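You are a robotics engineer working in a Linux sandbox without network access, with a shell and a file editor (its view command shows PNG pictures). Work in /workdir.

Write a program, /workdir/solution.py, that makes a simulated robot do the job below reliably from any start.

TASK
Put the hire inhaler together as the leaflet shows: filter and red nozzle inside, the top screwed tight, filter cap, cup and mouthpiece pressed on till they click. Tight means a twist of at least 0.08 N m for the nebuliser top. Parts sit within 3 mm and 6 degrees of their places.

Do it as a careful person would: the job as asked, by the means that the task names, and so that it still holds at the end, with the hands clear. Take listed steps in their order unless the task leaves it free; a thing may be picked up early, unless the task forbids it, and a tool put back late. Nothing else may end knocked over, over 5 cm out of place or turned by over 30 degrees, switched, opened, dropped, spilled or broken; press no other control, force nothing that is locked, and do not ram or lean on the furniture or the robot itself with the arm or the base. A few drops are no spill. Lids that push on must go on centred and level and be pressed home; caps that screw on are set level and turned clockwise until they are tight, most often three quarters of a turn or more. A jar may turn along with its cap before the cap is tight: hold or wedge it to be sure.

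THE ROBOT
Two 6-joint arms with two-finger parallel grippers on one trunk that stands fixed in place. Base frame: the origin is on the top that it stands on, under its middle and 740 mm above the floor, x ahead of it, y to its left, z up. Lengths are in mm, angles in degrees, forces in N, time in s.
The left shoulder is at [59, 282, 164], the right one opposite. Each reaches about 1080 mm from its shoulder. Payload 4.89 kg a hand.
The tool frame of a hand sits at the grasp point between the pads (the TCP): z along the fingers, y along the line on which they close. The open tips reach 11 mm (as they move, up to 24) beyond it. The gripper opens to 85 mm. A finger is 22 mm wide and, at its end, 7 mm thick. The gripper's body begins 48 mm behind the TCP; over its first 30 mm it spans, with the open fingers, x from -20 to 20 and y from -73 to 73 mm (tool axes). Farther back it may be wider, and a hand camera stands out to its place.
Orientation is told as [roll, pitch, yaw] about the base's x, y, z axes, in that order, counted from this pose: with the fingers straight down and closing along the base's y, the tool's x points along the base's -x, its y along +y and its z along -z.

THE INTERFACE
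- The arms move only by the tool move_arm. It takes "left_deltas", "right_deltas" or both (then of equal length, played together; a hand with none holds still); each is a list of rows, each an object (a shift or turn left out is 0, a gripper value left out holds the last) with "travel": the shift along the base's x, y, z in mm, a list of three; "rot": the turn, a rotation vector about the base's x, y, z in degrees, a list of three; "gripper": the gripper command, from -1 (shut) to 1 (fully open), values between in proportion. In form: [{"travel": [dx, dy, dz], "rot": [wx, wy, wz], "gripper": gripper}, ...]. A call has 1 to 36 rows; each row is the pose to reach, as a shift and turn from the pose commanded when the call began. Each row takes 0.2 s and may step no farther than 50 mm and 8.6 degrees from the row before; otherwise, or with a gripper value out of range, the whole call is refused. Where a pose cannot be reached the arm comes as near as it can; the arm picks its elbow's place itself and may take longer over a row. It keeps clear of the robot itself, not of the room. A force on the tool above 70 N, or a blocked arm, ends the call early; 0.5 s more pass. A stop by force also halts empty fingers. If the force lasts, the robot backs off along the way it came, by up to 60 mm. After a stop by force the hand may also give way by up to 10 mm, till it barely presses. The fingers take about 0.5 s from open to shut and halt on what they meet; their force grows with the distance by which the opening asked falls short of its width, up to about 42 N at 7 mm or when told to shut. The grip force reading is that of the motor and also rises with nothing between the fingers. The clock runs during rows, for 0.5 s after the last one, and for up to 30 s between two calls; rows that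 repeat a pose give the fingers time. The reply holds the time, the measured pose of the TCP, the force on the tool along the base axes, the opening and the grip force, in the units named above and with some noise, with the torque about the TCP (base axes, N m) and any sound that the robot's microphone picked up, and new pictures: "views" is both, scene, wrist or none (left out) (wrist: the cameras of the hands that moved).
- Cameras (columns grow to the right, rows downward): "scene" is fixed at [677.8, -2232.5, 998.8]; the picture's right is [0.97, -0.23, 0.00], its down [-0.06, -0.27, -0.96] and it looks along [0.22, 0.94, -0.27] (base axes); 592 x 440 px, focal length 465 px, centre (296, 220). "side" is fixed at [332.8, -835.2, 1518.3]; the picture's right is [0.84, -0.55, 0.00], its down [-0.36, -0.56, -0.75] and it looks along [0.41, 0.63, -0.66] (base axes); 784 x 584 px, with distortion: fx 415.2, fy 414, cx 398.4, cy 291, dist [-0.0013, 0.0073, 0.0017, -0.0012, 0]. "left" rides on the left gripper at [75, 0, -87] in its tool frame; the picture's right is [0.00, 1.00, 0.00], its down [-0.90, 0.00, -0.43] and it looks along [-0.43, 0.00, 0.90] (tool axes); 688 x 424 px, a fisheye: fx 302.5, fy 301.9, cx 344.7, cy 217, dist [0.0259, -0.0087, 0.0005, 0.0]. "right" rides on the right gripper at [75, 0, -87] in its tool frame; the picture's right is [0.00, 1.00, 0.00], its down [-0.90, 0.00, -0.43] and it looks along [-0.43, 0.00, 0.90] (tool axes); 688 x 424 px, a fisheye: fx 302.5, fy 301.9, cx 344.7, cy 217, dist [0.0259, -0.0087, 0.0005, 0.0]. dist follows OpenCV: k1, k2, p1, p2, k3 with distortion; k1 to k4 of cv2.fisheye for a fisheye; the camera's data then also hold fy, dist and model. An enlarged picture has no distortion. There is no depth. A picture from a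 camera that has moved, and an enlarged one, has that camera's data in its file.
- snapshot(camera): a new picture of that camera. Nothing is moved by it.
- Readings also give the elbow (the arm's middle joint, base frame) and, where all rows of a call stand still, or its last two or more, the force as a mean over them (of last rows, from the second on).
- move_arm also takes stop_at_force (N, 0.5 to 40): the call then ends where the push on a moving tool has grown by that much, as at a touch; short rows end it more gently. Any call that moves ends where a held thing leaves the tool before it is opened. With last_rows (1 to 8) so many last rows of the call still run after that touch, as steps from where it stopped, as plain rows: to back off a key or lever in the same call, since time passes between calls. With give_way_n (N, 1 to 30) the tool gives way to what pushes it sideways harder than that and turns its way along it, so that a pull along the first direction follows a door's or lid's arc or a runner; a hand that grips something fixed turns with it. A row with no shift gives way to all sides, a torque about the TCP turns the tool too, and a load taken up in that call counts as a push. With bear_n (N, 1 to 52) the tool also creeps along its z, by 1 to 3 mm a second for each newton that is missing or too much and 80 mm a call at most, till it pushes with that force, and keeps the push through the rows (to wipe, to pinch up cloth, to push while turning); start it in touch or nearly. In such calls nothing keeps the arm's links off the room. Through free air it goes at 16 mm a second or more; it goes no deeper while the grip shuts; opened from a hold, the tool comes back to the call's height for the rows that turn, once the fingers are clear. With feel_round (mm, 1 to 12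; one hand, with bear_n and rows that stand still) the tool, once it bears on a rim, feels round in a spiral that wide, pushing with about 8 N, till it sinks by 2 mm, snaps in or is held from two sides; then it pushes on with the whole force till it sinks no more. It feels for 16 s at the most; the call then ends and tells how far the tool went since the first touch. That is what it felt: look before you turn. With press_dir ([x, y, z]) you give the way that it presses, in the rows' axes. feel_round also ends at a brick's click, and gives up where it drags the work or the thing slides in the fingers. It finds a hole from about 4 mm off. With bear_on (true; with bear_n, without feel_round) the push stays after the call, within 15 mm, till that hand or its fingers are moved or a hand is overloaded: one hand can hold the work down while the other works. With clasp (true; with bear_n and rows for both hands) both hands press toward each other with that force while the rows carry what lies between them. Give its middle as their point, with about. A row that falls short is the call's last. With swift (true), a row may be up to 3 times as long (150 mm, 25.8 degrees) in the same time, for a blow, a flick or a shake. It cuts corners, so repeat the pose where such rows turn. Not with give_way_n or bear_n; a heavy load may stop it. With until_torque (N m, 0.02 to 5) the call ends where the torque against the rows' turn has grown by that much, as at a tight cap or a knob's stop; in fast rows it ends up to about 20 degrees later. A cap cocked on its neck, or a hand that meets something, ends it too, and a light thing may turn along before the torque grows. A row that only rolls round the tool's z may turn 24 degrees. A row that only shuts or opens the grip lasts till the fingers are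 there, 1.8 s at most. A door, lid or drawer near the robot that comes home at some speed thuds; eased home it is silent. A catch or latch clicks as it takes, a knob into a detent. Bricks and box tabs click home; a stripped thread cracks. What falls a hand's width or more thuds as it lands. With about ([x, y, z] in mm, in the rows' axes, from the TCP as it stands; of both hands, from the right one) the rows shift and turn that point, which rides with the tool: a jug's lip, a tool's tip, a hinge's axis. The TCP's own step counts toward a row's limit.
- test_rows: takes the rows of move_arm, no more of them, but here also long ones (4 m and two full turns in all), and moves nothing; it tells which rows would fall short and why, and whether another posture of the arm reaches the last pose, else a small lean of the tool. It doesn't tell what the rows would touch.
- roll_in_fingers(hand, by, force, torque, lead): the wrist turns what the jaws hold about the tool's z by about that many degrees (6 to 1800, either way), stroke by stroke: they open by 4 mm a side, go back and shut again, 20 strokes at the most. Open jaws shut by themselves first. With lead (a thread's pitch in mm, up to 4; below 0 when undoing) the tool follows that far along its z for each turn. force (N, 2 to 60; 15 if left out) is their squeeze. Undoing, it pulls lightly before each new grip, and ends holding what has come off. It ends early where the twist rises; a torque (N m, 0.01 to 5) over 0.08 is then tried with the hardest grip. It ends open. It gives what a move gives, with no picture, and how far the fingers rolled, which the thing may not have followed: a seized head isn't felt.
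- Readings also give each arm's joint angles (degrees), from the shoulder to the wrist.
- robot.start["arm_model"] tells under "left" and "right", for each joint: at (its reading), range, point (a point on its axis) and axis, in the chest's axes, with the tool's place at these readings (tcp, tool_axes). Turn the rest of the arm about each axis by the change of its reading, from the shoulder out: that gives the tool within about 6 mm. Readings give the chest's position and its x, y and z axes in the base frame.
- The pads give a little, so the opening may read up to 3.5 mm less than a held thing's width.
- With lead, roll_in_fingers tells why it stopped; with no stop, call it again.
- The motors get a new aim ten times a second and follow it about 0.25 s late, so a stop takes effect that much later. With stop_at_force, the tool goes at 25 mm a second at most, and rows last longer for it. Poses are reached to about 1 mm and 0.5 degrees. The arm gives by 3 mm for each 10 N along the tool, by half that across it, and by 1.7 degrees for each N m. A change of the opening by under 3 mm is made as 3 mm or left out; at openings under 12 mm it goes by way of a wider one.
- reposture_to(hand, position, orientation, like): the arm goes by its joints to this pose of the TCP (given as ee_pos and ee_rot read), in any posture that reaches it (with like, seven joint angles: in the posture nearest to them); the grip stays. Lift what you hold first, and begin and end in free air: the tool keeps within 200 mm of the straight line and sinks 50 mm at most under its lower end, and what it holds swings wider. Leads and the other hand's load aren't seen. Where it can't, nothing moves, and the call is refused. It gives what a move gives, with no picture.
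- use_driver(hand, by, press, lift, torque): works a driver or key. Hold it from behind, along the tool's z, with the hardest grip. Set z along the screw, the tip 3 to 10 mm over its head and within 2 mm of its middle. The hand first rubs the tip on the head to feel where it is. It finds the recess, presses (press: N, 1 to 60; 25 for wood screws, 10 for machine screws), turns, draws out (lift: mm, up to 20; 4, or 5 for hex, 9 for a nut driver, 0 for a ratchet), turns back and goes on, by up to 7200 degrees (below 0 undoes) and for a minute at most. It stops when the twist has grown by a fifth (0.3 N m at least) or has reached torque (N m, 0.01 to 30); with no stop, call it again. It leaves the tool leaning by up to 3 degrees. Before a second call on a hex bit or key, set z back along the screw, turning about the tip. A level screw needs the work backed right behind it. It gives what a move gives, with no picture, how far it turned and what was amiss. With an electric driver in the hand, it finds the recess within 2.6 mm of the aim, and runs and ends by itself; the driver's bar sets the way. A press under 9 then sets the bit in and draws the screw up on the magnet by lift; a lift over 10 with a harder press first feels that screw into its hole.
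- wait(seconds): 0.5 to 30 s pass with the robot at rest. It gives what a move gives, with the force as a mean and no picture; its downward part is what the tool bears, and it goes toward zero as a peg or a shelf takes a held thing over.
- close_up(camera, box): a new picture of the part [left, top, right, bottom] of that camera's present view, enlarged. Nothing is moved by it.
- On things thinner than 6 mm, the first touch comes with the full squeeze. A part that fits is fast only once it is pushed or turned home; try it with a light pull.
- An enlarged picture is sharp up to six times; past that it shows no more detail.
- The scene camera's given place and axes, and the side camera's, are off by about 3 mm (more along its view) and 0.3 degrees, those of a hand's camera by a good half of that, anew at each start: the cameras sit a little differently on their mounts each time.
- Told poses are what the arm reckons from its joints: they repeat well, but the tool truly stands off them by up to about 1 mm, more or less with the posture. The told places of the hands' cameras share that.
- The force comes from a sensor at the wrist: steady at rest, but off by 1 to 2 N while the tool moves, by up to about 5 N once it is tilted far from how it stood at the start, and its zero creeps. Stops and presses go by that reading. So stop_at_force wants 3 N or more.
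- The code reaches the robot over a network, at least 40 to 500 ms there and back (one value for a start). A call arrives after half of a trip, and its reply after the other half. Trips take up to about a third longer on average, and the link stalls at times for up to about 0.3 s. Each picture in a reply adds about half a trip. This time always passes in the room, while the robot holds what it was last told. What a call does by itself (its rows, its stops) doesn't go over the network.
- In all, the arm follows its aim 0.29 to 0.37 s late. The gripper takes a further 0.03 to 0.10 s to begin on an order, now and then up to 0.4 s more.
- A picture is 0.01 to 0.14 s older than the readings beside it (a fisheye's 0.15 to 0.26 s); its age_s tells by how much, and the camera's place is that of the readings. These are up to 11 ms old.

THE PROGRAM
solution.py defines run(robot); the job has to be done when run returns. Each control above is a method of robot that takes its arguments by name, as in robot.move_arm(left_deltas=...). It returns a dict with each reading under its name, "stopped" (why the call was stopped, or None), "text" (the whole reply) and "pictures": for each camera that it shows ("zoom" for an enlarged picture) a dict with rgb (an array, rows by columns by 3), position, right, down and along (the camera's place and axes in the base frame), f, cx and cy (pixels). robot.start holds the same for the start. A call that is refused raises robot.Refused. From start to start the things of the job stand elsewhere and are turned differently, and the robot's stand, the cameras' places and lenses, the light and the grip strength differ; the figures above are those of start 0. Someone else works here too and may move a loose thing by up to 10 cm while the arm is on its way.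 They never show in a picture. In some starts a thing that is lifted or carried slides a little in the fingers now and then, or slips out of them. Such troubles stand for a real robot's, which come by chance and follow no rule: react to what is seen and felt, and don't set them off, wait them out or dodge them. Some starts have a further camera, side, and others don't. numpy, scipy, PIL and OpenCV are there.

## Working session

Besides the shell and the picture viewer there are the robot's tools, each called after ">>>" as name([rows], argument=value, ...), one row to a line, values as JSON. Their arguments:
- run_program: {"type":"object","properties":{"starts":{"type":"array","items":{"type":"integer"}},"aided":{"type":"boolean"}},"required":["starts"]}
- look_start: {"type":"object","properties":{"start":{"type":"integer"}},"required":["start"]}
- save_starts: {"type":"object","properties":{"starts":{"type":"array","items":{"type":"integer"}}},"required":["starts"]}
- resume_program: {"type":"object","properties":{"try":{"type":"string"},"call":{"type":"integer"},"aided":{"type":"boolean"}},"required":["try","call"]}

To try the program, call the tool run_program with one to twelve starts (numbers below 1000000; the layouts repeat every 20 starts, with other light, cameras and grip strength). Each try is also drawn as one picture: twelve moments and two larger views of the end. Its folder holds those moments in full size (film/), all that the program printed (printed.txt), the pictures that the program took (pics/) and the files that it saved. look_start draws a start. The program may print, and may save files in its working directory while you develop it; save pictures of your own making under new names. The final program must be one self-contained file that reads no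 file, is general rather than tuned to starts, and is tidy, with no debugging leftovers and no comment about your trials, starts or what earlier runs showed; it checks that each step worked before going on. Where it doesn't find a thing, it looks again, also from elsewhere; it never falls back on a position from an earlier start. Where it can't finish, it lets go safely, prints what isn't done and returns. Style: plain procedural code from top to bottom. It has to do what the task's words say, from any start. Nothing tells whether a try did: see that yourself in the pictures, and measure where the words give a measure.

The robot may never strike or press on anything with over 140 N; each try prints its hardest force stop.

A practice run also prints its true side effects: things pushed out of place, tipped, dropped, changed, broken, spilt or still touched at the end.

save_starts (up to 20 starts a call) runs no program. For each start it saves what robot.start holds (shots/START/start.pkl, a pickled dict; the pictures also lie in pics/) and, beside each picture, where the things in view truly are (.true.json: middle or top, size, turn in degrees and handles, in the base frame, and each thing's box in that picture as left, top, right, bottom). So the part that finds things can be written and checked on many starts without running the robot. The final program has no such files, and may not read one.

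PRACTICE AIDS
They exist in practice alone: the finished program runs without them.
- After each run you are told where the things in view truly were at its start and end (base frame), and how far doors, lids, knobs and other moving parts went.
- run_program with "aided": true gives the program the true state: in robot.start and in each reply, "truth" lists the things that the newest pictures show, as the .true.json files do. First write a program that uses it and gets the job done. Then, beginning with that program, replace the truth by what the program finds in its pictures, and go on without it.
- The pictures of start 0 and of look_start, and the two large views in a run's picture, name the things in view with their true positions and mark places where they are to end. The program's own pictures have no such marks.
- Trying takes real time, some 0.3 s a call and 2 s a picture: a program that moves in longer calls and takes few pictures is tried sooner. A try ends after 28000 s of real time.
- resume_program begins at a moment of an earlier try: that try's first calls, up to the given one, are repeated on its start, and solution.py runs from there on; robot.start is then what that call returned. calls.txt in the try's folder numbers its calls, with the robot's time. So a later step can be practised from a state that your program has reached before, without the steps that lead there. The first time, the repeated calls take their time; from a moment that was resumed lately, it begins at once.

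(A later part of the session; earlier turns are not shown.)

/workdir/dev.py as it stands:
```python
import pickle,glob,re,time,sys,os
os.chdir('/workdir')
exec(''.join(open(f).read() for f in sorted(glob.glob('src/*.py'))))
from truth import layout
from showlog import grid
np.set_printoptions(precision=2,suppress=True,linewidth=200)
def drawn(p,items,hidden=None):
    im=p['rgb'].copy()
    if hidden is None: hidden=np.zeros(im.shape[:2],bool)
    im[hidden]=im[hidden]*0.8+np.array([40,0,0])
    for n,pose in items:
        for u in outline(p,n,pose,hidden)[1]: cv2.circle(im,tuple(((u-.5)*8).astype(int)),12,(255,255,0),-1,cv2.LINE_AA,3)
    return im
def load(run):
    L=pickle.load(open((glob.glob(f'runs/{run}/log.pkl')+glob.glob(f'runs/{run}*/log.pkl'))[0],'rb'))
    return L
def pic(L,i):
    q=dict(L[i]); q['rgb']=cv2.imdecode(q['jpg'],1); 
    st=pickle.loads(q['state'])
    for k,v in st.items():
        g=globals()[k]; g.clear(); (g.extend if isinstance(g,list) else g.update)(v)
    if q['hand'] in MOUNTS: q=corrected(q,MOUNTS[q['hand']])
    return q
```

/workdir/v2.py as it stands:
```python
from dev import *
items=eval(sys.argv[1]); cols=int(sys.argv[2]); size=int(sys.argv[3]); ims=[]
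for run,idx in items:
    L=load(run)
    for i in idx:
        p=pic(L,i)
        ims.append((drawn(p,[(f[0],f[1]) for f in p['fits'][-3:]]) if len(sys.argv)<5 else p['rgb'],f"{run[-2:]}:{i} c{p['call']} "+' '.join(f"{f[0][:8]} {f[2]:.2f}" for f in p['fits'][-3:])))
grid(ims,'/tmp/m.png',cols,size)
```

>>> run_program(starts=[0,3,7,10,12,13,14,15,16,17,18,19], aided=true)

```text
start 0: the program ran to its end; ended at 589 s after 291 calls; force stops 0; side effects: none; picture: runs/019_start0/film.png
truly, at the start (base frame, mm): inhaler compressor middle [313.0, 61.0, 43.0], turned 63.0 degrees; air filter middle [263.0, -152.0, 10.0], turned 19.0 degrees; nozzle insert middle [113.0, -125.0, 23.0], turned 41.0 degrees; filter cap middle [201.0, -12.0, 12.0], turned 38.0 degrees; medicine cup middle [465.0, 30.0, 25.0], turned 15.0 degrees; nebuliser top middle [382.0, 222.0, 21.0], turned 64.0 degrees; mouthpiece middle [480.0, 320.0, 19.0], turned 76.0 degrees; leaflet middle [271.0, 305.0, 133.0], turned 47.0 degrees
truly, at the end (base frame, mm): inhaler compressor middle [313.0, 61.0, 43.0], turned 63.0 degrees; nozzle insert middle [331.0, 97.0, 115.0], turned 82.0 degrees; filter cap middle [291.0, 19.0, 86.0], turned 63.0 degrees; medicine cup middle [331.0, 97.0, 99.0], turned -25.0 degrees; nebuliser top middle [331.0, 97.0, 137.0], turned -115.0 degrees; mouthpiece middle [339.0, 93.0, 161.0], turned 63.0 degrees
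The inhaler is put together.
twist 0.02 twist 0.27 | 589s cpu 27

start 3: the program ran to its end; ended at 565 s after 309 calls; force stops 0; side effects: none; picture: runs/019_start3/film.png
truly, at the start (base frame, mm): inhaler compressor middle [357.0, 76.0, 43.0], turned 59.0 degrees; air filter middle [378.0, -55.0, 10.0], turned 41.0 degrees; nozzle insert middle [235.0, -169.0, 23.0], turned 84.0 degrees; filter cap middle [209.0, 3.0, 12.0], turned 56.0 degrees; medicine cup middle [513.0, 48.0, 25.0], turned 59.0 degrees; nebuliser top middle [441.0, 208.0, 21.0], turned 35.0 degrees; mouthpiece middle [584.0, 245.0, 19.0], turned 103.0 degrees; leaflet middle [170.0, 252.0, 133.0], turned 57.0 degrees
truly, at the end (base frame, mm): inhaler compressor middle [357.0, 76.0, 43.0], turned 59.0 degrees; filter cap middle [332.0, 35.0, 86.0], turned 59.0 degrees; medicine cup middle [378.0, 111.0, 99.0], turned 70.0 degrees; nebuliser top middle [378.0, 111.0, 137.0], turned -146.0 degrees; mouthpiece middle [385.0, 106.0, 161.0], turned 59.0 degrees
Trouble with the mouthpiece: the fingers did not get the mouthpiece.
The inhaler is put together.
twist 0.03 twist 0.43 | 565s cpu 34

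start 7: the program ran to its end; ended at 536 s after 300 calls; force stops 0; side effects: none; picture: runs/019_start7/film.png
truly, at the start (base frame, mm): inhaler compressor middle [316.0, 47.0, 43.0], turned 31.0 degrees; air filter middle [177.0, -73.0, 10.0], turned 73.0 degrees; nozzle insert middle [209.0, -173.0, 23.0], turned 27.0 degrees; filter cap middle [150.0, -29.0, 12.0], turned 16.0 degrees; medicine cup middle [487.0, 41.0, 25.0], turned 33.0 degrees; nebuliser top middle [433.0, 235.0, 21.0], turned 67.0 degrees; mouthpiece middle [522.0, 201.0, 19.0], turned 89.0 degrees; leaflet middle [236.0, 271.0, 133.0], turned 50.0 degrees
truly, at the end (base frame, mm): inhaler compressor middle [316.0, 48.0, 43.0], turned 31.0 degrees; air filter middle [276.0, 23.0, 84.0], turned 75.0 degrees; nozzle insert middle [351.0, 68.0, 115.0], turned 38.0 degrees; filter cap middle [275.0, 23.0, 86.0], turned 31.0 degrees; medicine cup middle [351.0, 68.0, 99.0], turned 44.0 degrees; nebuliser top middle [351.0, 68.0, 137.0], turned -111.0 degrees; mouthpiece middle [355.0, 61.0, 161.0], turned 31.0 degrees
Trouble with the top: the fingers did not get the top.
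The inhaler is put together.
twist 0.03 twist 0.35 | 536s cpu 31

start 10: the program ran to its end; ended at 511 s after 269 calls; force stops 0; side effects: none; picture: runs/019_start10/film.png
truly, at the start (base frame, mm): inhaler compressor middle [246.0, -15.0, 43.0], turned 128.0 degrees; air filter middle [442.0, -158.0, 10.0], turned 174.0 degrees; nozzle insert middle [505.0, -98.0, 23.0], turned 124.0 degrees; filter cap middle [373.0, -194.0, 12.0], turned 163.0 degrees; medicine cup middle [259.0, 135.0, 25.0], turned 146.0 degrees; nebuliser top middle [158.0, 103.0, 21.0], turned 108.0 degrees; mouthpiece middle [81.0, 194.0, 19.0], turned 138.0 degrees; leaflet middle [206.0, -226.0, 133.0], turned 129.0 degrees
truly, at the end (base frame, mm): inhaler compressor middle [246.0, -15.0, 43.0], turned 128.0 degrees; air filter middle [275.0, -54.0, 84.0], turned 162.0 degrees; nozzle insert middle [221.0, 16.0, 115.0], turned 88.0 degrees; filter cap middle [275.0, -53.0, 86.0], turned 128.0 degrees; medicine cup middle [221.0, 16.0, 99.0], turned 125.0 degrees; nebuliser top middle [221.0, 16.0, 137.0], turned -75.0 degrees; mouthpiece middle [228.0, 21.0, 161.0], turned 128.0 degrees
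The inhaler is put together.
twist 0.04 twist 0.27 | 511s cpu 32

start 12: the program ran to its end; ended at 534 s after 279 calls; force stops 0; side effects: none; picture: runs/019_start12/film.png
truly, at the start (base frame, mm): inhaler compressor middle [281.0, 58.0, 43.0], turned 57.0 degrees; air filter middle [328.0, -107.0, 10.0], turned 79.0 degrees; nozzle insert middle [143.0, -9.0, 23.0], turned 10.0 degrees; filter cap middle [170.0, -72.0, 12.0], turned 25.0 degrees; medicine cup middle [397.0, 149.0, 25.0], turned 28.0 degrees; nebuliser top middle [475.0, 53.0, 21.0], turned 51.0 degrees; mouthpiece middle [545.0, 89.0, 19.0], turned 84.0 degrees; leaflet middle [305.0, 339.0, 133.0], turned 48.0 degrees
truly, at the end (base frame, mm): inhaler compressor middle [282.0, 58.0, 43.0], turned 57.0 degrees; nozzle insert middle [304.0, 92.0, 115.0], turned 3.0 degrees; filter cap middle [256.0, 18.0, 86.0], turned 56.0 degrees; medicine cup middle [304.0, 92.0, 99.0], turned 34.0 degrees; nebuliser top middle [304.0, 92.0, 137.0], turned -113.0 degrees; mouthpiece middle [311.0, 88.0, 161.0], turned 58.0 degrees
The inhaler is put together.
twist 0.04 twist 0.57 | 534s cpu 28

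start 13: the program ran to its end; ended at 557 s after 272 calls; force stops 0; side effects: none; picture: runs/019_start13/film.png
truly, at the start (base frame, mm): inhaler compressor middle [369.0, 80.0, 43.0], turned 46.0 degrees; air filter middle [350.0, -71.0, 10.0], turned 40.0 degrees; nozzle insert middle [258.0, -146.0, 23.0], turned 42.0 degrees; filter cap middle [258.0, -13.0, 12.0], turned 22.0 degrees; medicine cup middle [566.0, 87.0, 25.0], turned 69.0 degrees; nebuliser top middle [495.0, 163.0, 21.0], turned 44.0 degrees; mouthpiece middle [611.0, 182.0, 19.0], turned 63.0 degrees; leaflet middle [198.0, 249.0, 133.0], turned 41.0 degrees
truly, at the end (base frame, mm): inhaler compressor middle [369.0, 80.0, 43.0], turned 46.0 degrees; nozzle insert middle [397.0, 109.0, 115.0], turned 50.0 degrees; filter cap middle [335.0, 46.0, 86.0], turned 46.0 degrees; medicine cup middle [397.0, 109.0, 99.0], turned 84.0 degrees; nebuliser top middle [397.0, 109.0, 137.0], turned -128.0 degrees; mouthpiece middle [403.0, 103.0, 161.0], turned 46.0 degrees
The inhaler is put together.
twist 0.01 twist 0.59 | 557s cpu 28

start 14: the program ran to its end; ended at 357 s after 217 calls; force stops 0; side effects: none; picture: runs/019_start14/film.png
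truly, at the start (base frame, mm): inhaler compressor middle [309.0, -28.0, 43.0], turned 145.0 degrees; air filter middle [471.0, -11.0, 10.0], turned 102.0 degrees; nozzle insert middle [403.0, -192.0, 23.0], turned 151.0 degrees; filter cap middle [363.0, -229.0, 12.0], turned 132.0 degrees; medicine cup middle [193.0, 148.0, 25.0], turned 114.0 degrees; nebuliser top middle [131.0, 47.0, 21.0], turned 158.0 degrees; mouthpiece middle [81.0, 169.0, 19.0], turned 169.0 degrees
truly, at the end (base frame, mm): inhaler compressor middle [367.0, 47.0, 43.0], turned 145.0 degrees; air filter middle [471.0, -13.0, 10.0], turned 108.0 degrees; nozzle insert middle [403.0, -192.0, 23.0], turned 151.0 degrees; filter cap middle [363.0, -229.0, 12.0], turned 132.0 degrees; medicine cup middle [193.0, 148.0, 25.0], turned 114.0 degrees; nebuliser top middle [131.0, 47.0, 21.0], turned 158.0 degrees; mouthpiece middle [81.0, 169.0, 19.0], turned 169.0 degrees
Trouble with the filter: the compressor is not where it was.
Trouble with the filter: the filter could not be made out in the fingers.
Trouble with the filter: the filter could not be made out in the fingers.
Trouble with the filter: the filter could not be made out in the fingers.
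Trouble with the filter: the filter could not be made out in the fingers.
Trouble with the filter: the filter could not be made out in the fingers.
Not done: filter, cap, cup, nozzle, top, mouthpiece.
| 357s cpu 26

start 15: the program ran to its end; ended at 563 s after 271 calls; force stops 0; side effects: none; picture: runs/019_start15/film.png
truly, at the start (base frame, mm): inhaler compressor middle [280.0, -25.0, 43.0], turned 157.0 degrees; air filter middle [465.0, -7.0, 10.0], turned 104.0 degrees; nozzle insert middle [415.0, -166.0, 23.0], turned 160.0 degrees; filter cap middle [379.0, -208.0, 12.0], turned 109.0 degrees; medicine cup middle [225.0, 133.0, 25.0], turned 136.0 degrees; nebuliser top middle [92.0, 70.0, 21.0], turned 164.0 degrees; mouthpiece middle [69.0, 157.0, 19.0], turned 167.0 degrees; leaflet middle [161.0, -235.0, 133.0], turned 140.0 degrees
truly, at the end (base frame, mm): inhaler compressor middle [280.0, -26.0, 43.0], turned 157.0 degrees; nozzle insert middle [243.0, -11.0, 115.0], turned 158.0 degrees; filter cap middle [324.0, -44.0, 86.0], turned 158.0 degrees; medicine cup middle [243.0, -10.0, 99.0], turned 123.0 degrees; nebuliser top middle [243.0, -10.0, 137.0], turned -7.0 degrees; mouthpiece middle [246.0, -2.0, 161.0], turned 158.0 degrees
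The inhaler is put together.
twist 0.03 twist 0.26 | 562s cpu 28

start 16: the program ran to its end; ended at 632 s after 347 calls; force stops 0; side effects: none; picture: runs/019_start16/film.png
truly, at the start (base frame, mm): inhaler compressor middle [268.0, -13.0, 43.0], turned 113.0 degrees; air filter middle [430.0, -123.0, 10.0], turned 140.0 degrees; nozzle insert middle [485.0, -30.0, 23.0], turned 102.0 degrees; filter cap middle [401.0, -188.0, 12.0], turned 166.0 degrees; medicine cup middle [196.0, 145.0, 25.0], turned 116.0 degrees; nebuliser top middle [143.0, 90.0, 21.0], turned 139.0 degrees; mouthpiece middle [101.0, 172.0, 19.0], turned 159.0 degrees; leaflet middle [160.0, -241.0, 133.0], turned 135.0 degrees
truly, at the end (base frame, mm): inhaler compressor middle [268.0, -14.0, 43.0], turned 113.0 degrees; nozzle insert middle [253.0, 23.0, 115.0], turned 80.0 degrees; filter cap middle [287.0, -58.0, 86.0], turned 113.0 degrees; medicine cup middle [252.0, 23.0, 99.0], turned 107.0 degrees; nebuliser top middle [252.0, 23.0, 137.0], turned -32.0 degrees; mouthpiece middle [260.0, 26.0, 161.0], turned 113.0 degrees
The inhaler is put together.
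twist 0.03 twist 0.40 squared mouthpiece | 632s cpu 106

start 17: the program ran to its end; ended at 604 s after 305 calls; force stops 0; side effects: none; picture: runs/019_start17/film.png
truly, at the start (base frame, mm): inhaler compressor middle [373.0, 73.0, 43.0], turned 44.0 degrees; air filter middle [173.0, -99.0, 10.0], turned 31.0 degrees; nozzle insert middle [88.0, -81.0, 23.0], turned 39.0 degrees; filter cap middle [281.0, -46.0, 12.0], turned 67.0 degrees; medicine cup middle [532.0, 125.0, 25.0], turned 34.0 degrees; nebuliser top middle [465.0, 179.0, 21.0], turned 66.0 degrees; mouthpiece middle [564.0, 236.0, 19.0], turned 84.0 degrees; leaflet middle [222.0, 263.0, 133.0], turned 62.0 degrees
truly, at the end (base frame, mm): inhaler compressor middle [373.0, 73.0, 43.0], turned 44.0 degrees; nozzle insert middle [403.0, 101.0, 115.0], turned 21.0 degrees; filter cap middle [339.0, 40.0, 86.0], turned 45.0 degrees; medicine cup middle [402.0, 101.0, 99.0], turned 39.0 degrees; nebuliser top middle [402.0, 101.0, 137.0], turned -123.0 degrees; mouthpiece middle [408.0, 94.0, 161.0], turned 43.0 degrees
The inhaler is put together.
twist 0.01 twist 0.41 | 604s cpu 78

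start 18: the program ran to its end; ended at 654 s after 331 calls; force stops 0; side effects: none; picture: runs/019_start18/film.png
truly, at the start (base frame, mm): inhaler compressor middle [292.0, 71.0, 43.0], turned 58.0 degrees; air filter middle [348.0, -53.0, 10.0], turned 78.0 degrees; nozzle insert middle [258.0, -198.0, 23.0], turned 29.0 degrees; filter cap middle [131.0, 5.0, 12.0], turned 17.0 degrees; medicine cup middle [488.0, 103.0, 25.0], turned 66.0 degrees; nebuliser top middle [388.0, 263.0, 21.0], turned 61.0 degrees; mouthpiece middle [450.0, 188.0, 19.0], turned 98.0 degrees; leaflet middle [165.0, 250.0, 133.0], turned 47.0 degrees
truly, at the end (base frame, mm): inhaler compressor middle [292.0, 71.0, 43.0], turned 58.0 degrees; air filter middle [267.0, 31.0, 84.0], turned 96.0 degrees; nozzle insert middle [313.0, 105.0, 115.0], turned 58.0 degrees; filter cap middle [267.0, 30.0, 86.0], turned 58.0 degrees; medicine cup middle [313.0, 105.0, 99.0], turned 84.0 degrees; nebuliser top middle [313.0, 105.0, 137.0], turned -118.0 degrees; mouthpiece middle [321.0, 101.0, 161.0], turned 58.0 degrees
The inhaler is put together.
twist 0.03 twist 0.43 | 654s cpu 95

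start 19: the program ran to its end; ended at 663 s after 326 calls; force stops 0; side effects: none; picture: runs/019_start19/film.png
truly, at the start (base frame, mm): inhaler compressor middle [331.0, 18.0, 43.0], turned 44.0 degrees; air filter middle [320.0, -125.0, 10.0], turned 44.0 degrees; nozzle insert middle [173.0, 15.0, 23.0], turned 59.0 degrees; filter cap middle [246.0, -136.0, 12.0], turned 20.0 degrees; medicine cup middle [503.0, 83.0, 25.0], turned 79.0 degrees; nebuliser top middle [431.0, 170.0, 21.0], turned 69.0 degrees; mouthpiece middle [549.0, 222.0, 19.0], turned 55.0 degrees; leaflet middle [185.0, 231.0, 133.0], turned 57.0 degrees
truly, at the end (base frame, mm): inhaler compressor middle [331.0, 18.0, 43.0], turned 44.0 degrees; nozzle insert middle [173.0, 15.0, 23.0], turned 59.0 degrees; filter cap middle [266.0, -143.0, 14.0], turned 70.0 degrees; medicine cup middle [503.0, 83.0, 25.0], turned 79.0 degrees; nebuliser top middle [431.0, 170.0, 21.0], turned 69.0 degrees; mouthpiece middle [549.0, 222.0, 19.0], turned 55.0 degrees
Trouble with the cap: the cap has slipped out of the fingers.
Trouble with the cap: the cap could not be measured.
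Trouble with the cap: the cap could not be measured.
Trouble with the cap: the cap could not be measured.
Trouble with the cap: the cap could not be measured.
Trouble with the cap: the cap could not be measured.
Not done: cap, cup, nozzle, top, mouthpiece.
| 663s cpu 194
```

```bash
cd /workdir && echo 14; grep -v "plan " runs/019_start14/log.txt | sed -n '18,75p' | grep -E "TRUE|PRINT|held|calib|found|took|\*\*" | cut -c1-170 | head -24; echo 19; grep -n -A32 "took cap" runs/019_start19/log.txt | cut -c1-150 | head -60
```

```text
14
[ 25   34s]       TRUE compressor 346 20 43 146 0
[ 26   40s]       TRUE compressor 367 47 43 145 0
[ 34   54s] PRINT Trouble with the filter: the compressor is not where it was.
[ 47   70s] found compressor [367.0, 44.0, 0.0] 145/0 
[ 53   75s] found filter [469.0, -13.0, 0.0] -1/0 
[ 63   94s] calibrated left [1.4, -0.12, -1.53, 0.11, -0.19, -0.09] [366.1  46.3   0. ] 144.6 sup 0.96
[ 71  111s] took filter left yaw 320 lean 0 w 14.0
[ 73  112s]    pic 23 held filter LOOSE [0. 0. 0.] [0. 0. 0.] at [470.1 -11.1  -0. ] tilt 0.0 sup 0.38 0.49
[ 73  112s] PRINT Trouble with the filter: the filter could not be made out in the fingers.
[ 77  116s]       TRUE filter 471 -11 50 103 0
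[ 78  118s]       TRUE filter 470 -14 40 105 0
[ 79  120s]       TRUE filter 470 -13 10 105 0
[ 90  142s] found compressor [366.0, 46.0, 0.0] 145/0 
[ 96  146s] found filter [468.0, -16.0, 0.0] -0/0 
[104  165s] took filter left yaw 320 lean 0 w 13.7
[106  166s]    pic 31 held filter LOOSE [0. 0. 0.] [0. 0. 0.] at [469.1 -14.   -0. ] tilt 0.0 sup 0.41 0.52
[106  166s] PRINT Trouble with the filter: the filter could not be made out in the fingers.
[110  170s]       TRUE filter 470 -14 50 105 0
[111  172s]       TRUE filter 470 -13 40 105 0
[112  174s]       TRUE filter 471 -13 10 105 0
[122  195s] found compressor [366.0, 46.0, 0.0] 145/0 
[128  199s] found filter [469.0, -15.0, 0.0] -1/0 
[137  220s] took filter left yaw 320 lean 0 w 13.7
[139  221s]    pic 39 held filter LOOSE [0. 0. 0.] [0. 0. 0.] at [469.7 -13.4   0.1] tilt 0.0 sup 0.44 0.51
19
48:[ 72  114s] took cap right yaw 80 lean 0 w 27.5
49-[ 74  115s]    pic 17 held cap  [-0.  -0.  -0.1] [-0.   0.3  0.1] at [ 246.4 -135.9    0.1] tilt 0.3 sup 0.96 0.96
50-[ 75  115s]       TRUE cap 266 -143 14 70 90
51-[ 75  115s]    ** move_arm [] stopped in row 6 (right hand): the held thing left the tool; the commanded pose is now the
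52-[ 75  117s] PRINT Trouble with the cap: the cap has slipped out of the fingers.
53-[ 89  133s]    pic 20 filled port [295.7 -17.6  74.3] d [-0.   2.3  0. ] yaw 14.7 tilt 0 sup 0.79
54-[ 89  133s]    pic 20 air port [358.8  44.3  74. ] d [0.3 2.6 0. ] yaw 45.7 tilt 0 sup 1.00
55-[ 89  133s] found compressor [330.0, 16.0, 0.0] 44/0 
56-[ 95  137s]    pic 23 cap [ 267.1 -144.9    0. ] d [-0.1 -0.8  0. ] yaw 63.2 tilt 0 sup 0.54
57-[ 95  137s]    pic 23 cap [ 256.  -139.2   13.7] d [0.8 4.9 0. ] yaw -19.8 tilt 90 sup 0.95
58-[ 95  137s] found cap [256.0, -139.0, 14.0] -20/90 
59-[ 95  137s]    plan 948 the cap is out of reach
60-[ 99  149s]    pic 24 cap [ 263.2 -141.6    0. ] d [-4.1  1.7  0. ] yaw 60.0 tilt 0 sup 0.37
61-[ 99  149s]    pic 24 cap [ 275.5 -146.4   13.7] d [20.1 -3.1  0. ] yaw 159.5 tilt 90 sup 0.76
62-[ 99  149s]    plan 321 the cap is out of reach
63-[103  161s]    pic 25 cap [ 257.9 -139.9    0. ] d [-6.3  2.2  0. ] yaw 2.7 tilt 0 sup 0.37
64-[103  161s]    pic 25 cap [ 254.9 -138.6   13.7] d [2.6 3.5 0. ] yaw -20.6 tilt 90 sup 0.85
65-[103  161s]    plan 725 the cap is out of reach
66-[108  174s]    pic 26 cap [ 263.5 -141.1    0. ] d [-2.6  1.8  0. ] yaw 79.8 tilt 0 sup 0.40
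67-[108  174s]    pic 26 cap [ 275.6 -145.9   13.7] d [21.5 -3.1  0. ] yaw 159.8 tilt 90 sup 0.74
68-[108  174s]    plan 322 the cap is out of reach
69-[112  186s]    pic 27 cap [ 258.3 -139.8    0. ] d [-6.  2.  0.] yaw 2.5 tilt 0 sup 0.36
70-[112  186s]    pic 27 cap [ 255.3 -138.5   13.7] d [3.  3.3 0. ] yaw -20.6 tilt 90 sup 0.81
71-[112  186s]    plan 702 the cap is out of reach
72-[116  198s]    pic 28 cap [ 263.4 -141.6    0. ] d [-3.2  1.2  0. ] yaw 75.3 tilt 0 sup 0.44
73-[116  198s]    pic 28 cap [ 275.6 -146.3   13.7] d [21.1 -3.6  0. ] yaw 159.1 tilt 90 sup 0.77
74-[116  198s]    plan 318 the cap is out of reach
75-[120  211s]    pic 29 cap [ 262.2 -141.6   -0. ] d [-2.2  0.5 -0. ] yaw 151.5 tilt 0 sup 0.38
76-[120  211s]    pic 29 cap [ 255.6 -138.8   13.7] d [3.2 3.3 0. ] yaw -20.9 tilt 90 sup 0.74
77-[120  211s]    plan 669 the cap is out of reach
78-[124  223s]    pic 30 cap [ 263.4 -141.5    0. ] d [-3.5  1.6  0. ] yaw 70.6 tilt 0 sup 0.41
79-[124  223s]    pic 30 cap [ 275.7 -146.    13.7] d [20.9 -2.9  0. ] yaw 160.1 tilt 90 sup 0.81
80-[124  223s] PRINT Trouble with the cap: the cap could not be measured.
```

```bash
cd /workdir && for s in 3 7; do echo == $s; grep -B7 "PRINT Trouble" runs/019_start$s/log.txt | cut -c1-140; done; for s in 0 3 7 10 12 13 15 16 17 18; do echo == $s; grep -E "LOOSE|squared|turned|MISSING|\*\* .*(force|left)" runs/019_start$s/log.txt | cut -c1-170; done
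```

```text
== 3
[237  443s]    pic 32 top [378.6 110.5 116. ] d [-0.   0.1  0. ] yaw -1.5 tilt 0 sup 0.99
[237  443s] inspected right [357.7  76.3   0. ] 58.7 cap -0.1
[237  443s]    plan 15 the mouthpiece is out of reach
[242  451s]    pic 33 mouthpiece [576.6 243.5  -0. ] d [-1.5 -0.8 -0. ] yaw 103.0 tilt 0 sup 0.97
[242  451s]    pic 33 mouthpiece [558.3 238.4   9.6] d [-1.3 -5.8 -4.5] yaw 105.4 tilt 43 sup 0.44
[242  451s]    plan 15 the mouthpiece is out of reach
[246  459s]       TRUE mouthpiece 630 208 19 100 0
[247  465s] PRINT Trouble with the mouthpiece: the fingers did not get the mouthpiece.
== 7
[152  247s]    pic 27 cup [351.3  67.7  74. ] d [-0.  -0.2  0. ] yaw 10.5 tilt 0 sup 0.99
[152  247s] inspected right [316.9  47.4   0. ] 30.6 cap -0.2
[152  247s]    plan 1 the top is out of reach
[156  253s]    pic 28 top [433.9 235.1   0. ] d [1.9 2.6 0. ] yaw -0.8 tilt 0 sup 1.00
[156  253s]    pic 28 top [439.8 242.2  24.9] d [28.7  9.8  3.1] yaw 90.5 tilt 111 sup 0.35
[156  253s]    plan 1 the top is out of reach
[159  258s]       TRUE top 452 175 21 67 0
[160  265s] PRINT Trouble with the top: the fingers did not get the top.
== 0
[123  225s]    ** move_arm [] stopped in row 2 (left hand): the held thing left the tool; the commanded pose is now the 
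[189  359s]    plan -144 the top cannot be turned
[220  452s]    plan 396 the top cannot be turned
[222  460s]    plan 396 the top cannot be turned
[236  484s]    ** move_arm [] stopped in row 4 (left hand): the torque grew by the amount asked; the commanded pose is n
== 3
[106  174s]    pic 21 held cup LOOSE [ 0.7 -0.  -0.7] [ 0.2 -0.1 -0. ] at [513.5  47.5   0.7] tilt 0.2 sup 0.97 0.97
[178  301s]    plan -144 the top cannot be turned
[210  394s]    plan 522 the top cannot be turned
[213  402s]    plan 522 the top cannot be turned
[225  422s]    ** move_arm [] stopped in row 3 (left hand): the torque grew by the amount asked; the commanded pose is n
[283  523s]    pic 42 held mouthpiece LOOSE [-0.5 -0.4  0.1] [  0.1  -0.7 -11. ] at [353.6 127.5 167.7] tilt 0.8 sup 0.34 0.86
== 7
[ 75  119s]    pic 18 held cap LOOSE [-0.2  0.5 -0. ] [-0.   0.3  0. ] at [253.7  43.8 104.9] tilt 0.5 sup 0.90 0.91
[117  190s]    ** move_arm [] stopped in row 2 (right hand): the held thing left the tool; the commanded pose is now the
[201  327s]    plan -144 the top cannot be turned
[234  420s]    plan 534 the top cannot be turned
[236  428s]    plan 486 the top cannot be turned
[248  448s]    ** move_arm [] stopped in row 4 (left hand): the torque grew by the amount asked; the commanded pose is n
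== 10
[ 84  141s]    pic 20 held cap LOOSE [ 0.9  0.6 -0.8] [-0.2 -0.1  0. ] at [251.8 -71.4 105.9] tilt 0.2 sup 0.98 0.98
[109  186s]    pic 23 held cup LOOSE [ 0.7 -0.1 -0.6] [-0.2 -0.1 -0. ] at [259.8 134.3   0.6] tilt 0.2 sup 0.97 0.97
[140  238s]    pic 27 held nozzle LOOSE [ 0.6  0.8 -1.7] [-0.2  0.1  0. ] at [506.5 -99.3   1.7] tilt 0.2 sup 0.98 1.00
[174  303s]    pic 32 held top LOOSE [-0.2 -0.  -3.5] [-0.2  0.   0. ] at [244.5  -5.1 151.9] tilt 0.3 sup 0.66 0.98
[179  314s]    plan -144 the top cannot be turned
[209  397s]    plan 550 the top cannot be turned
[211  405s]    plan 501 the top cannot be turned
== 12
[ 79  134s]    pic 18 held cap LOOSE [-0.4 -0.4 -0.1] [-0.   0.2  4. ] at [239.1  44.8 104.6] tilt 0.7 sup 0.95 0.97
[177  311s]    plan -144 the top cannot be turned
[210  407s]    plan 504 the top cannot be turned
[212  415s]    plan 507 the top cannot be turned
[226  438s]    ** move_arm [] stopped in row 3 (left hand): the torque grew by the amount asked; the commanded pose is n
== 13
[ 75  138s]    pic 18 held cap LOOSE [ 0.1 -0.5  0.1] [0.1 0.5 0.2] at [343.4  73.7 105.6] tilt 0.6 sup 0.96 0.97
[102  191s]    pic 21 held cup LOOSE [ 0.3  1.3 -0.6] [-0.1  0.4  0. ] at [563.6  87.4   0.6] tilt 0.5 sup 0.95 0.95
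[134  248s]    pic 25 held nozzle LOOSE [-0.3  0.8 -0.2] [0.3 0.7 0. ] at [ 256.6 -144.4    0.2] tilt 0.8 sup 0.94 0.97
[138  257s]    pic 26 held nozzle LOOSE [ 0.8 -0.6 -0.7] [0.2 0.5 0. ] at [409.  135.1 134.2] tilt 0.8 sup 0.96 0.97
[174  330s]    plan -144 the top cannot be turned
[206  425s]    plan 614 the top cannot be turned
[208  433s]    plan 614 the top cannot be turned
[221  457s]    ** move_arm [] stopped in row 4 (left hand): the torque grew by the amount asked; the commanded pose is n
== 15
[ 78  147s]    pic 18 held cap LOOSE [ 0.2 -0.5 -0.1] [ 0.   0.2 -0.1] at [307.1 -69.5 105.4] tilt 0.3 sup 0.93 0.94
[122  233s]    ** move_arm [] stopped in row 2 (left hand): the held thing left the tool; the commanded pose is now the 
[180  346s]    plan -144 the top cannot be turned
[212  438s]    plan 484 the top cannot be turned
[214  446s]    plan 506 the top cannot be turned
== 16
[ 48   78s]    pic 14 held filter LOOSE [ 1.  -0.2 -0.9] [-0.  -0.2 -0. ] at [258.9 -64.   94.6] tilt 0.2 sup 0.73 0.78
[ 82  132s]    pic 19 held cap LOOSE [ -0.7   0.3 -11.6] [ 0.1 -4.7 -9.8] at [266.  -81.2 116.7] tilt 4.9 sup 0.16 0.98
[127  205s]    ** move_arm [] stopped in row 2 (left hand): the held thing left the tool; the commanded pose is now the 
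[185  301s]    plan -144 the top cannot be turned
[214  381s]    plan 698 the top cannot be turned
[216  388s]    plan 698 the top cannot be turned
[290  549s]    pic 53 held mouthpiece LOOSE [-0.7  0.4  0.7] [-0.1 -0.3  4.1] at [ 98.2 163.5  -0.7] tilt 0.3 sup 0.57 0.94
[329  604s] turned square mouthpiece
[347  632s] PRINT twist 0.03 twist 0.40 squared mouthpiece | 632s cpu 106
== 17
[ 76  129s]    pic 18 held cap LOOSE [-0.1  0.5 -0.7] [-0.1  0.1  0.1] at [363.1  57.6 105.7] tilt 0.2 sup 0.95 0.95
[173  309s]    plan -144 the top cannot be turned
[204  402s]    plan 481 the top cannot be turned
[206  410s]    plan 481 the top cannot be turned
[219  432s]    ** move_arm [] stopped in row 4 (left hand): the torque grew by the amount asked; the commanded pose is n
== 18
[114  200s]    pic 22 held cup LOOSE [ 0.4 -1.  -0.6] [ 0.1 -0.2  0. ] at [489.4 102.9   0.6] tilt 0.2 sup 0.97 0.98
[188  331s]    plan -144 the top cannot be turned
[220  425s]    plan 475 the top cannot be turned
[222  433s]    plan 475 the top cannot be turned
[235  455s]    ** move_arm [] stopped in row 3 (left hand): the torque grew by the amount asked; the commanded pose is n
```

```bash
cd /workdir && python3 v2.py "[('019_start14',[22,23]),('019_start16',[14,19]),('019_start19',[23,24,25,29])]" 4 400; sed -n '/took cap/,/inspected/p' runs/019_start16/log.txt | cut -c1-150 | head -24
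```

```text
[ 76  125s] took cap left yaw 280 lean 0 w 27.2
[ 78  126s]    pic 18 held cap  [ 0.2 -0.1  0. ] [ 0.   0.2 -0.1] at [ 400.8 -188.5   -0. ] tilt 0.2 sup 0.92 0.92
[ 79  126s]       TRUE cap 401 -188 75 175 7
[ 79  128s]    plan 164 the cap's place is out of reac
[ 80  128s]       TRUE cap 267 -80 129 123 6
[ 82  132s]    pic 19 held cap LOOSE [ -0.7   0.3 -11.6] [ 0.1 -4.7 -9.8] at [266.  -81.2 116.7] tilt 4.9 sup 0.16 0.98
[ 82  132s]    pic 19 filled port [286.6 -58.   74.3] d [ 0.  -0.1  0. ] yaw -7.3 tilt 0 sup 0.75
[ 82  132s]    plan 1742 the cap's place is out of reac
[ 83  132s]       TRUE cap 263 -76 117 113 1
[ 85  137s]    pic 20 held cap  [-0.   0.2  0. ] [ 0.  -0.1  0.1] at [262.9 -75.9 104.8] tilt 0.3 sup 0.98 0.98
[ 85  137s]    pic 20 filled port [286.5 -57.9  74.3] d [-0.1  0.   0. ] yaw -7.3 tilt 0 sup 0.75
[ 86  137s]       TRUE cap 286 -57 115 113 1
[ 87  138s]       TRUE cap 287 -58 110 113 1
[ 88  139s]       TRUE cap 287 -57 88 113 1
[ 89  145s]    bear cap 18 {} grip 75.5:0(1) 75.3:15(4)
[ 91  149s]    plan 1 the cap cannot be pressed
[ 95  154s]    ** move_arm ['heard: snap'] 
[ 95  156s]    bear cap 25 {} tips 75.3:1(0) 73.2:25(8)
[101  163s]    pic 21 cap [286.5 -57.9  74. ] d [-0.1  0.   0. ] yaw 112.7 tilt 0 sup 0.95
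[101  163s]    pic 21 air port [252.6  23.1  74. ] d [-0.  -0.1  0. ] yaw 111.7 tilt 0 sup 1.00
[101  163s] inspected left [268.  -13.7   0. ] 112.7 cap -0.0
```

View /tmp/m.png

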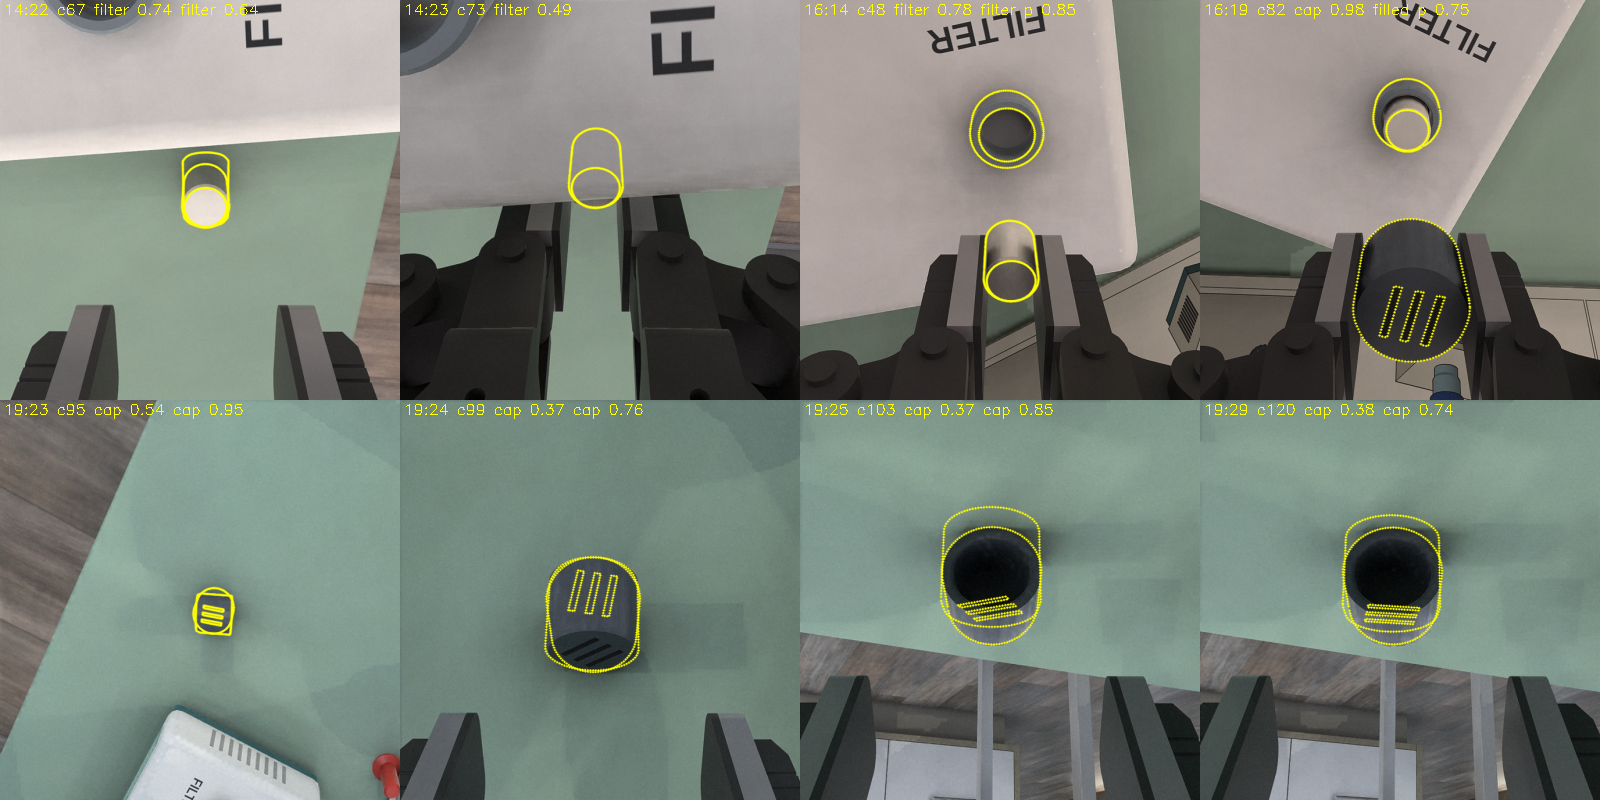

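```bash
cd /workdir && for s in 0 3 7 10 12 13 15 16 17 18; do grep " screw" runs/019_start$s/log.txt | tail -1 | cut -c12-200; done;  grep " screw" runs/019_start13/log.txt | head -1; sed -n '/took mouthpiece/,$p' runs/019_start16/log.txt | grep -v plan | cut -c1-140 | head -30
```

```text
    screw left 30 0.27 2(3)N/0.04 4(4)N/0.12 -0(3)N/-0.14! -1(3)N/0.12 -1(4)N/0.15 -1(4)N/0.12 -1(3)N/0.28
    screw left 40 0.43 3(1)N/0.02 2(1)N/0.16 -0(0)N/-0.10! 0(0)N/0.16 -1(0)N/0.14 -1(1)N/0.43
    screw left 30 0.35 5(2)N/0.03 2(0)N/0.15 2(2)N/-0.14! 1(1)N/0.14 0(0)N/0.15 -0(0)N/0.36
    screw right 30 0.27 4(4)N/-0.02 0(1)N/0.00! -0(0)N/0.29
    screw left 30 0.57 5(4)N/0.03 4(4)N/0.14 1(2)N/-0.17! 0(1)N/0.11 0(1)N/0.15 0(1)N/0.54
    screw left 30 0.59 5(5)N/0.01 5(2)N/0.12 1(2)N/-0.11! -0(0)N/0.14 -1(0)N/0.16 -1(1)N/0.58
    screw right 30 0.26 6(1)N/0.02 4(0)N/0.26
    screw right 30 0.4 3(3)N/0.06 -0(1)N/-0.15! 0(0)N/0.23 0(1)N/0.40
    screw left 40 0.41 2(4)N/0.02 6(5)N/0.17 0(4)N/-0.12! 1(4)N/0.15 0(4)N/0.19 0(4)N/0.25 0(4)N/0.43
    screw left 30 0.43 3(0)N/0.03 6(2)N/0.16 -0(1)N/-0.15! -0(0)N/0.14 -0(0)N/0.15 -1(0)N/0.43
[195  398s]    screw right 120 0.01 5(3)N/0.01 2(4)N/0.02 4(4)N/0.01 4(2)N/-0.01
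[288  548s] took mouthpiece left yaw 253 lean 0 w 28.0
[290  549s]    pic 53 held mouthpiece LOOSE [-0.7  0.4  0.7] [-0.1 -0.3  4.1] at [ 98.2 163.5  -0.7] tilt 0.3 sup 0.57 0.94
[291  549s]       TRUE mouthpiece 101 173 73 159 0
[292  552s]       TRUE mouthpiece 235 14 188 113 0
[294  556s]    pic 54 held mouthpiece  [ 0.2 -0.2 -0.3] [-0.  -0.1  0. ] at [226.2   9.9 168.5] tilt 0.1 sup 0.80 0.80
[294  556s]    pic 54 top [252.1  22.9 116. ] d [-0.3 -0.2  0. ] yaw 2.9 tilt 0 sup 0.98
[295  556s]       TRUE mouthpiece 261 26 184 108 0
[296  558s]       TRUE mouthpiece 261 26 180 108 0
[297  559s]       TRUE mouthpiece 261 26 171 108 0
[298  561s]       TRUE mouthpiece 261 26 165 108 0
[298  563s]    bear mouthpiece 18 {} grip 152.2:-1(1) 145.9:15(5)
[304  572s]       TRUE mouthpiece 261 26 161 108 0
[304  572s]    ** move_arm ['heard: snap'] 
[304  574s]    bear mouthpiece 25 {} tips 145.3:1(1) 140.9:24(4)
[310  580s]    pic 55 cap [286.6 -58.3  74. ] d [ 0.4 -0.   0. ] yaw 113.6 tilt 0 sup 0.96
[310  580s]    pic 55 mouthpiece [252.2  22.7 141.8] d [ 0.1 -0.1  0. ] yaw 113.6 tilt 0 sup 0.52
[310  580s]    pic 55 cap [251.3  17.2  74. ] d [  2.3 -13.    0. ] yaw -72.7 tilt 0 sup 0.28
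[310  580s]    pic 55 mouthpiece [296.8 -42.2 141.8] d [13.6  8.7  0. ] yaw -67.3 tilt 0 sup 0.32
[316  585s]    pic 58 cap [286.6 -58.3  74. ] d [-1.5 -1.3  0. ] yaw 113.7 tilt 0 sup 0.96
[316  585s]    pic 58 mouthpiece [252.2  22.7 141.8] d [-0.4 -0.9  0. ] yaw 102.2 tilt 0 sup 0.53
[316  585s]    pic 58 cap [251.5  17.   74. ] d [  2.1 -13.9   0. ] yaw -76.9 tilt 0 sup 0.27
[316  585s]    pic 58 mouthpiece [295.6 -44.4 141.8] d [10.7  5.3  0. ] yaw -71.1 tilt 0 sup 0.29
[318  587s]    pic 59 cap [288.5 -58.8  74. ] d [ 0.4 -1.8  0. ] yaw 113.2 tilt 0 sup 0.94
[318  587s]    pic 59 mouthpiece [254.6  22.8 141.8] d [ 2.  -0.7  0. ] yaw 107.6 tilt 0 sup 0.75
[318  587s] found compressor [270.0, -14.0, 0.0] 113/0 
[323  593s]    pic 60 cap [286.6 -58.2  74. ] d [-1.9  0.4  0. ] yaw 113.3 tilt 0 sup 0.95
[323  593s]    pic 60 mouthpiece [252.4  22.8 141.8] d [-2.3  0.1  0. ] yaw 107.7 tilt 0 sup 0.98
[323  593s] inspected left [267.9 -14.    0. ] 112.9 cap 0.4 mouthpiece -5.2
[328  601s]       TRUE nozzle 253 23 115 80 0
[328  601s]       TRUE cup 252 23 99 107 0
```

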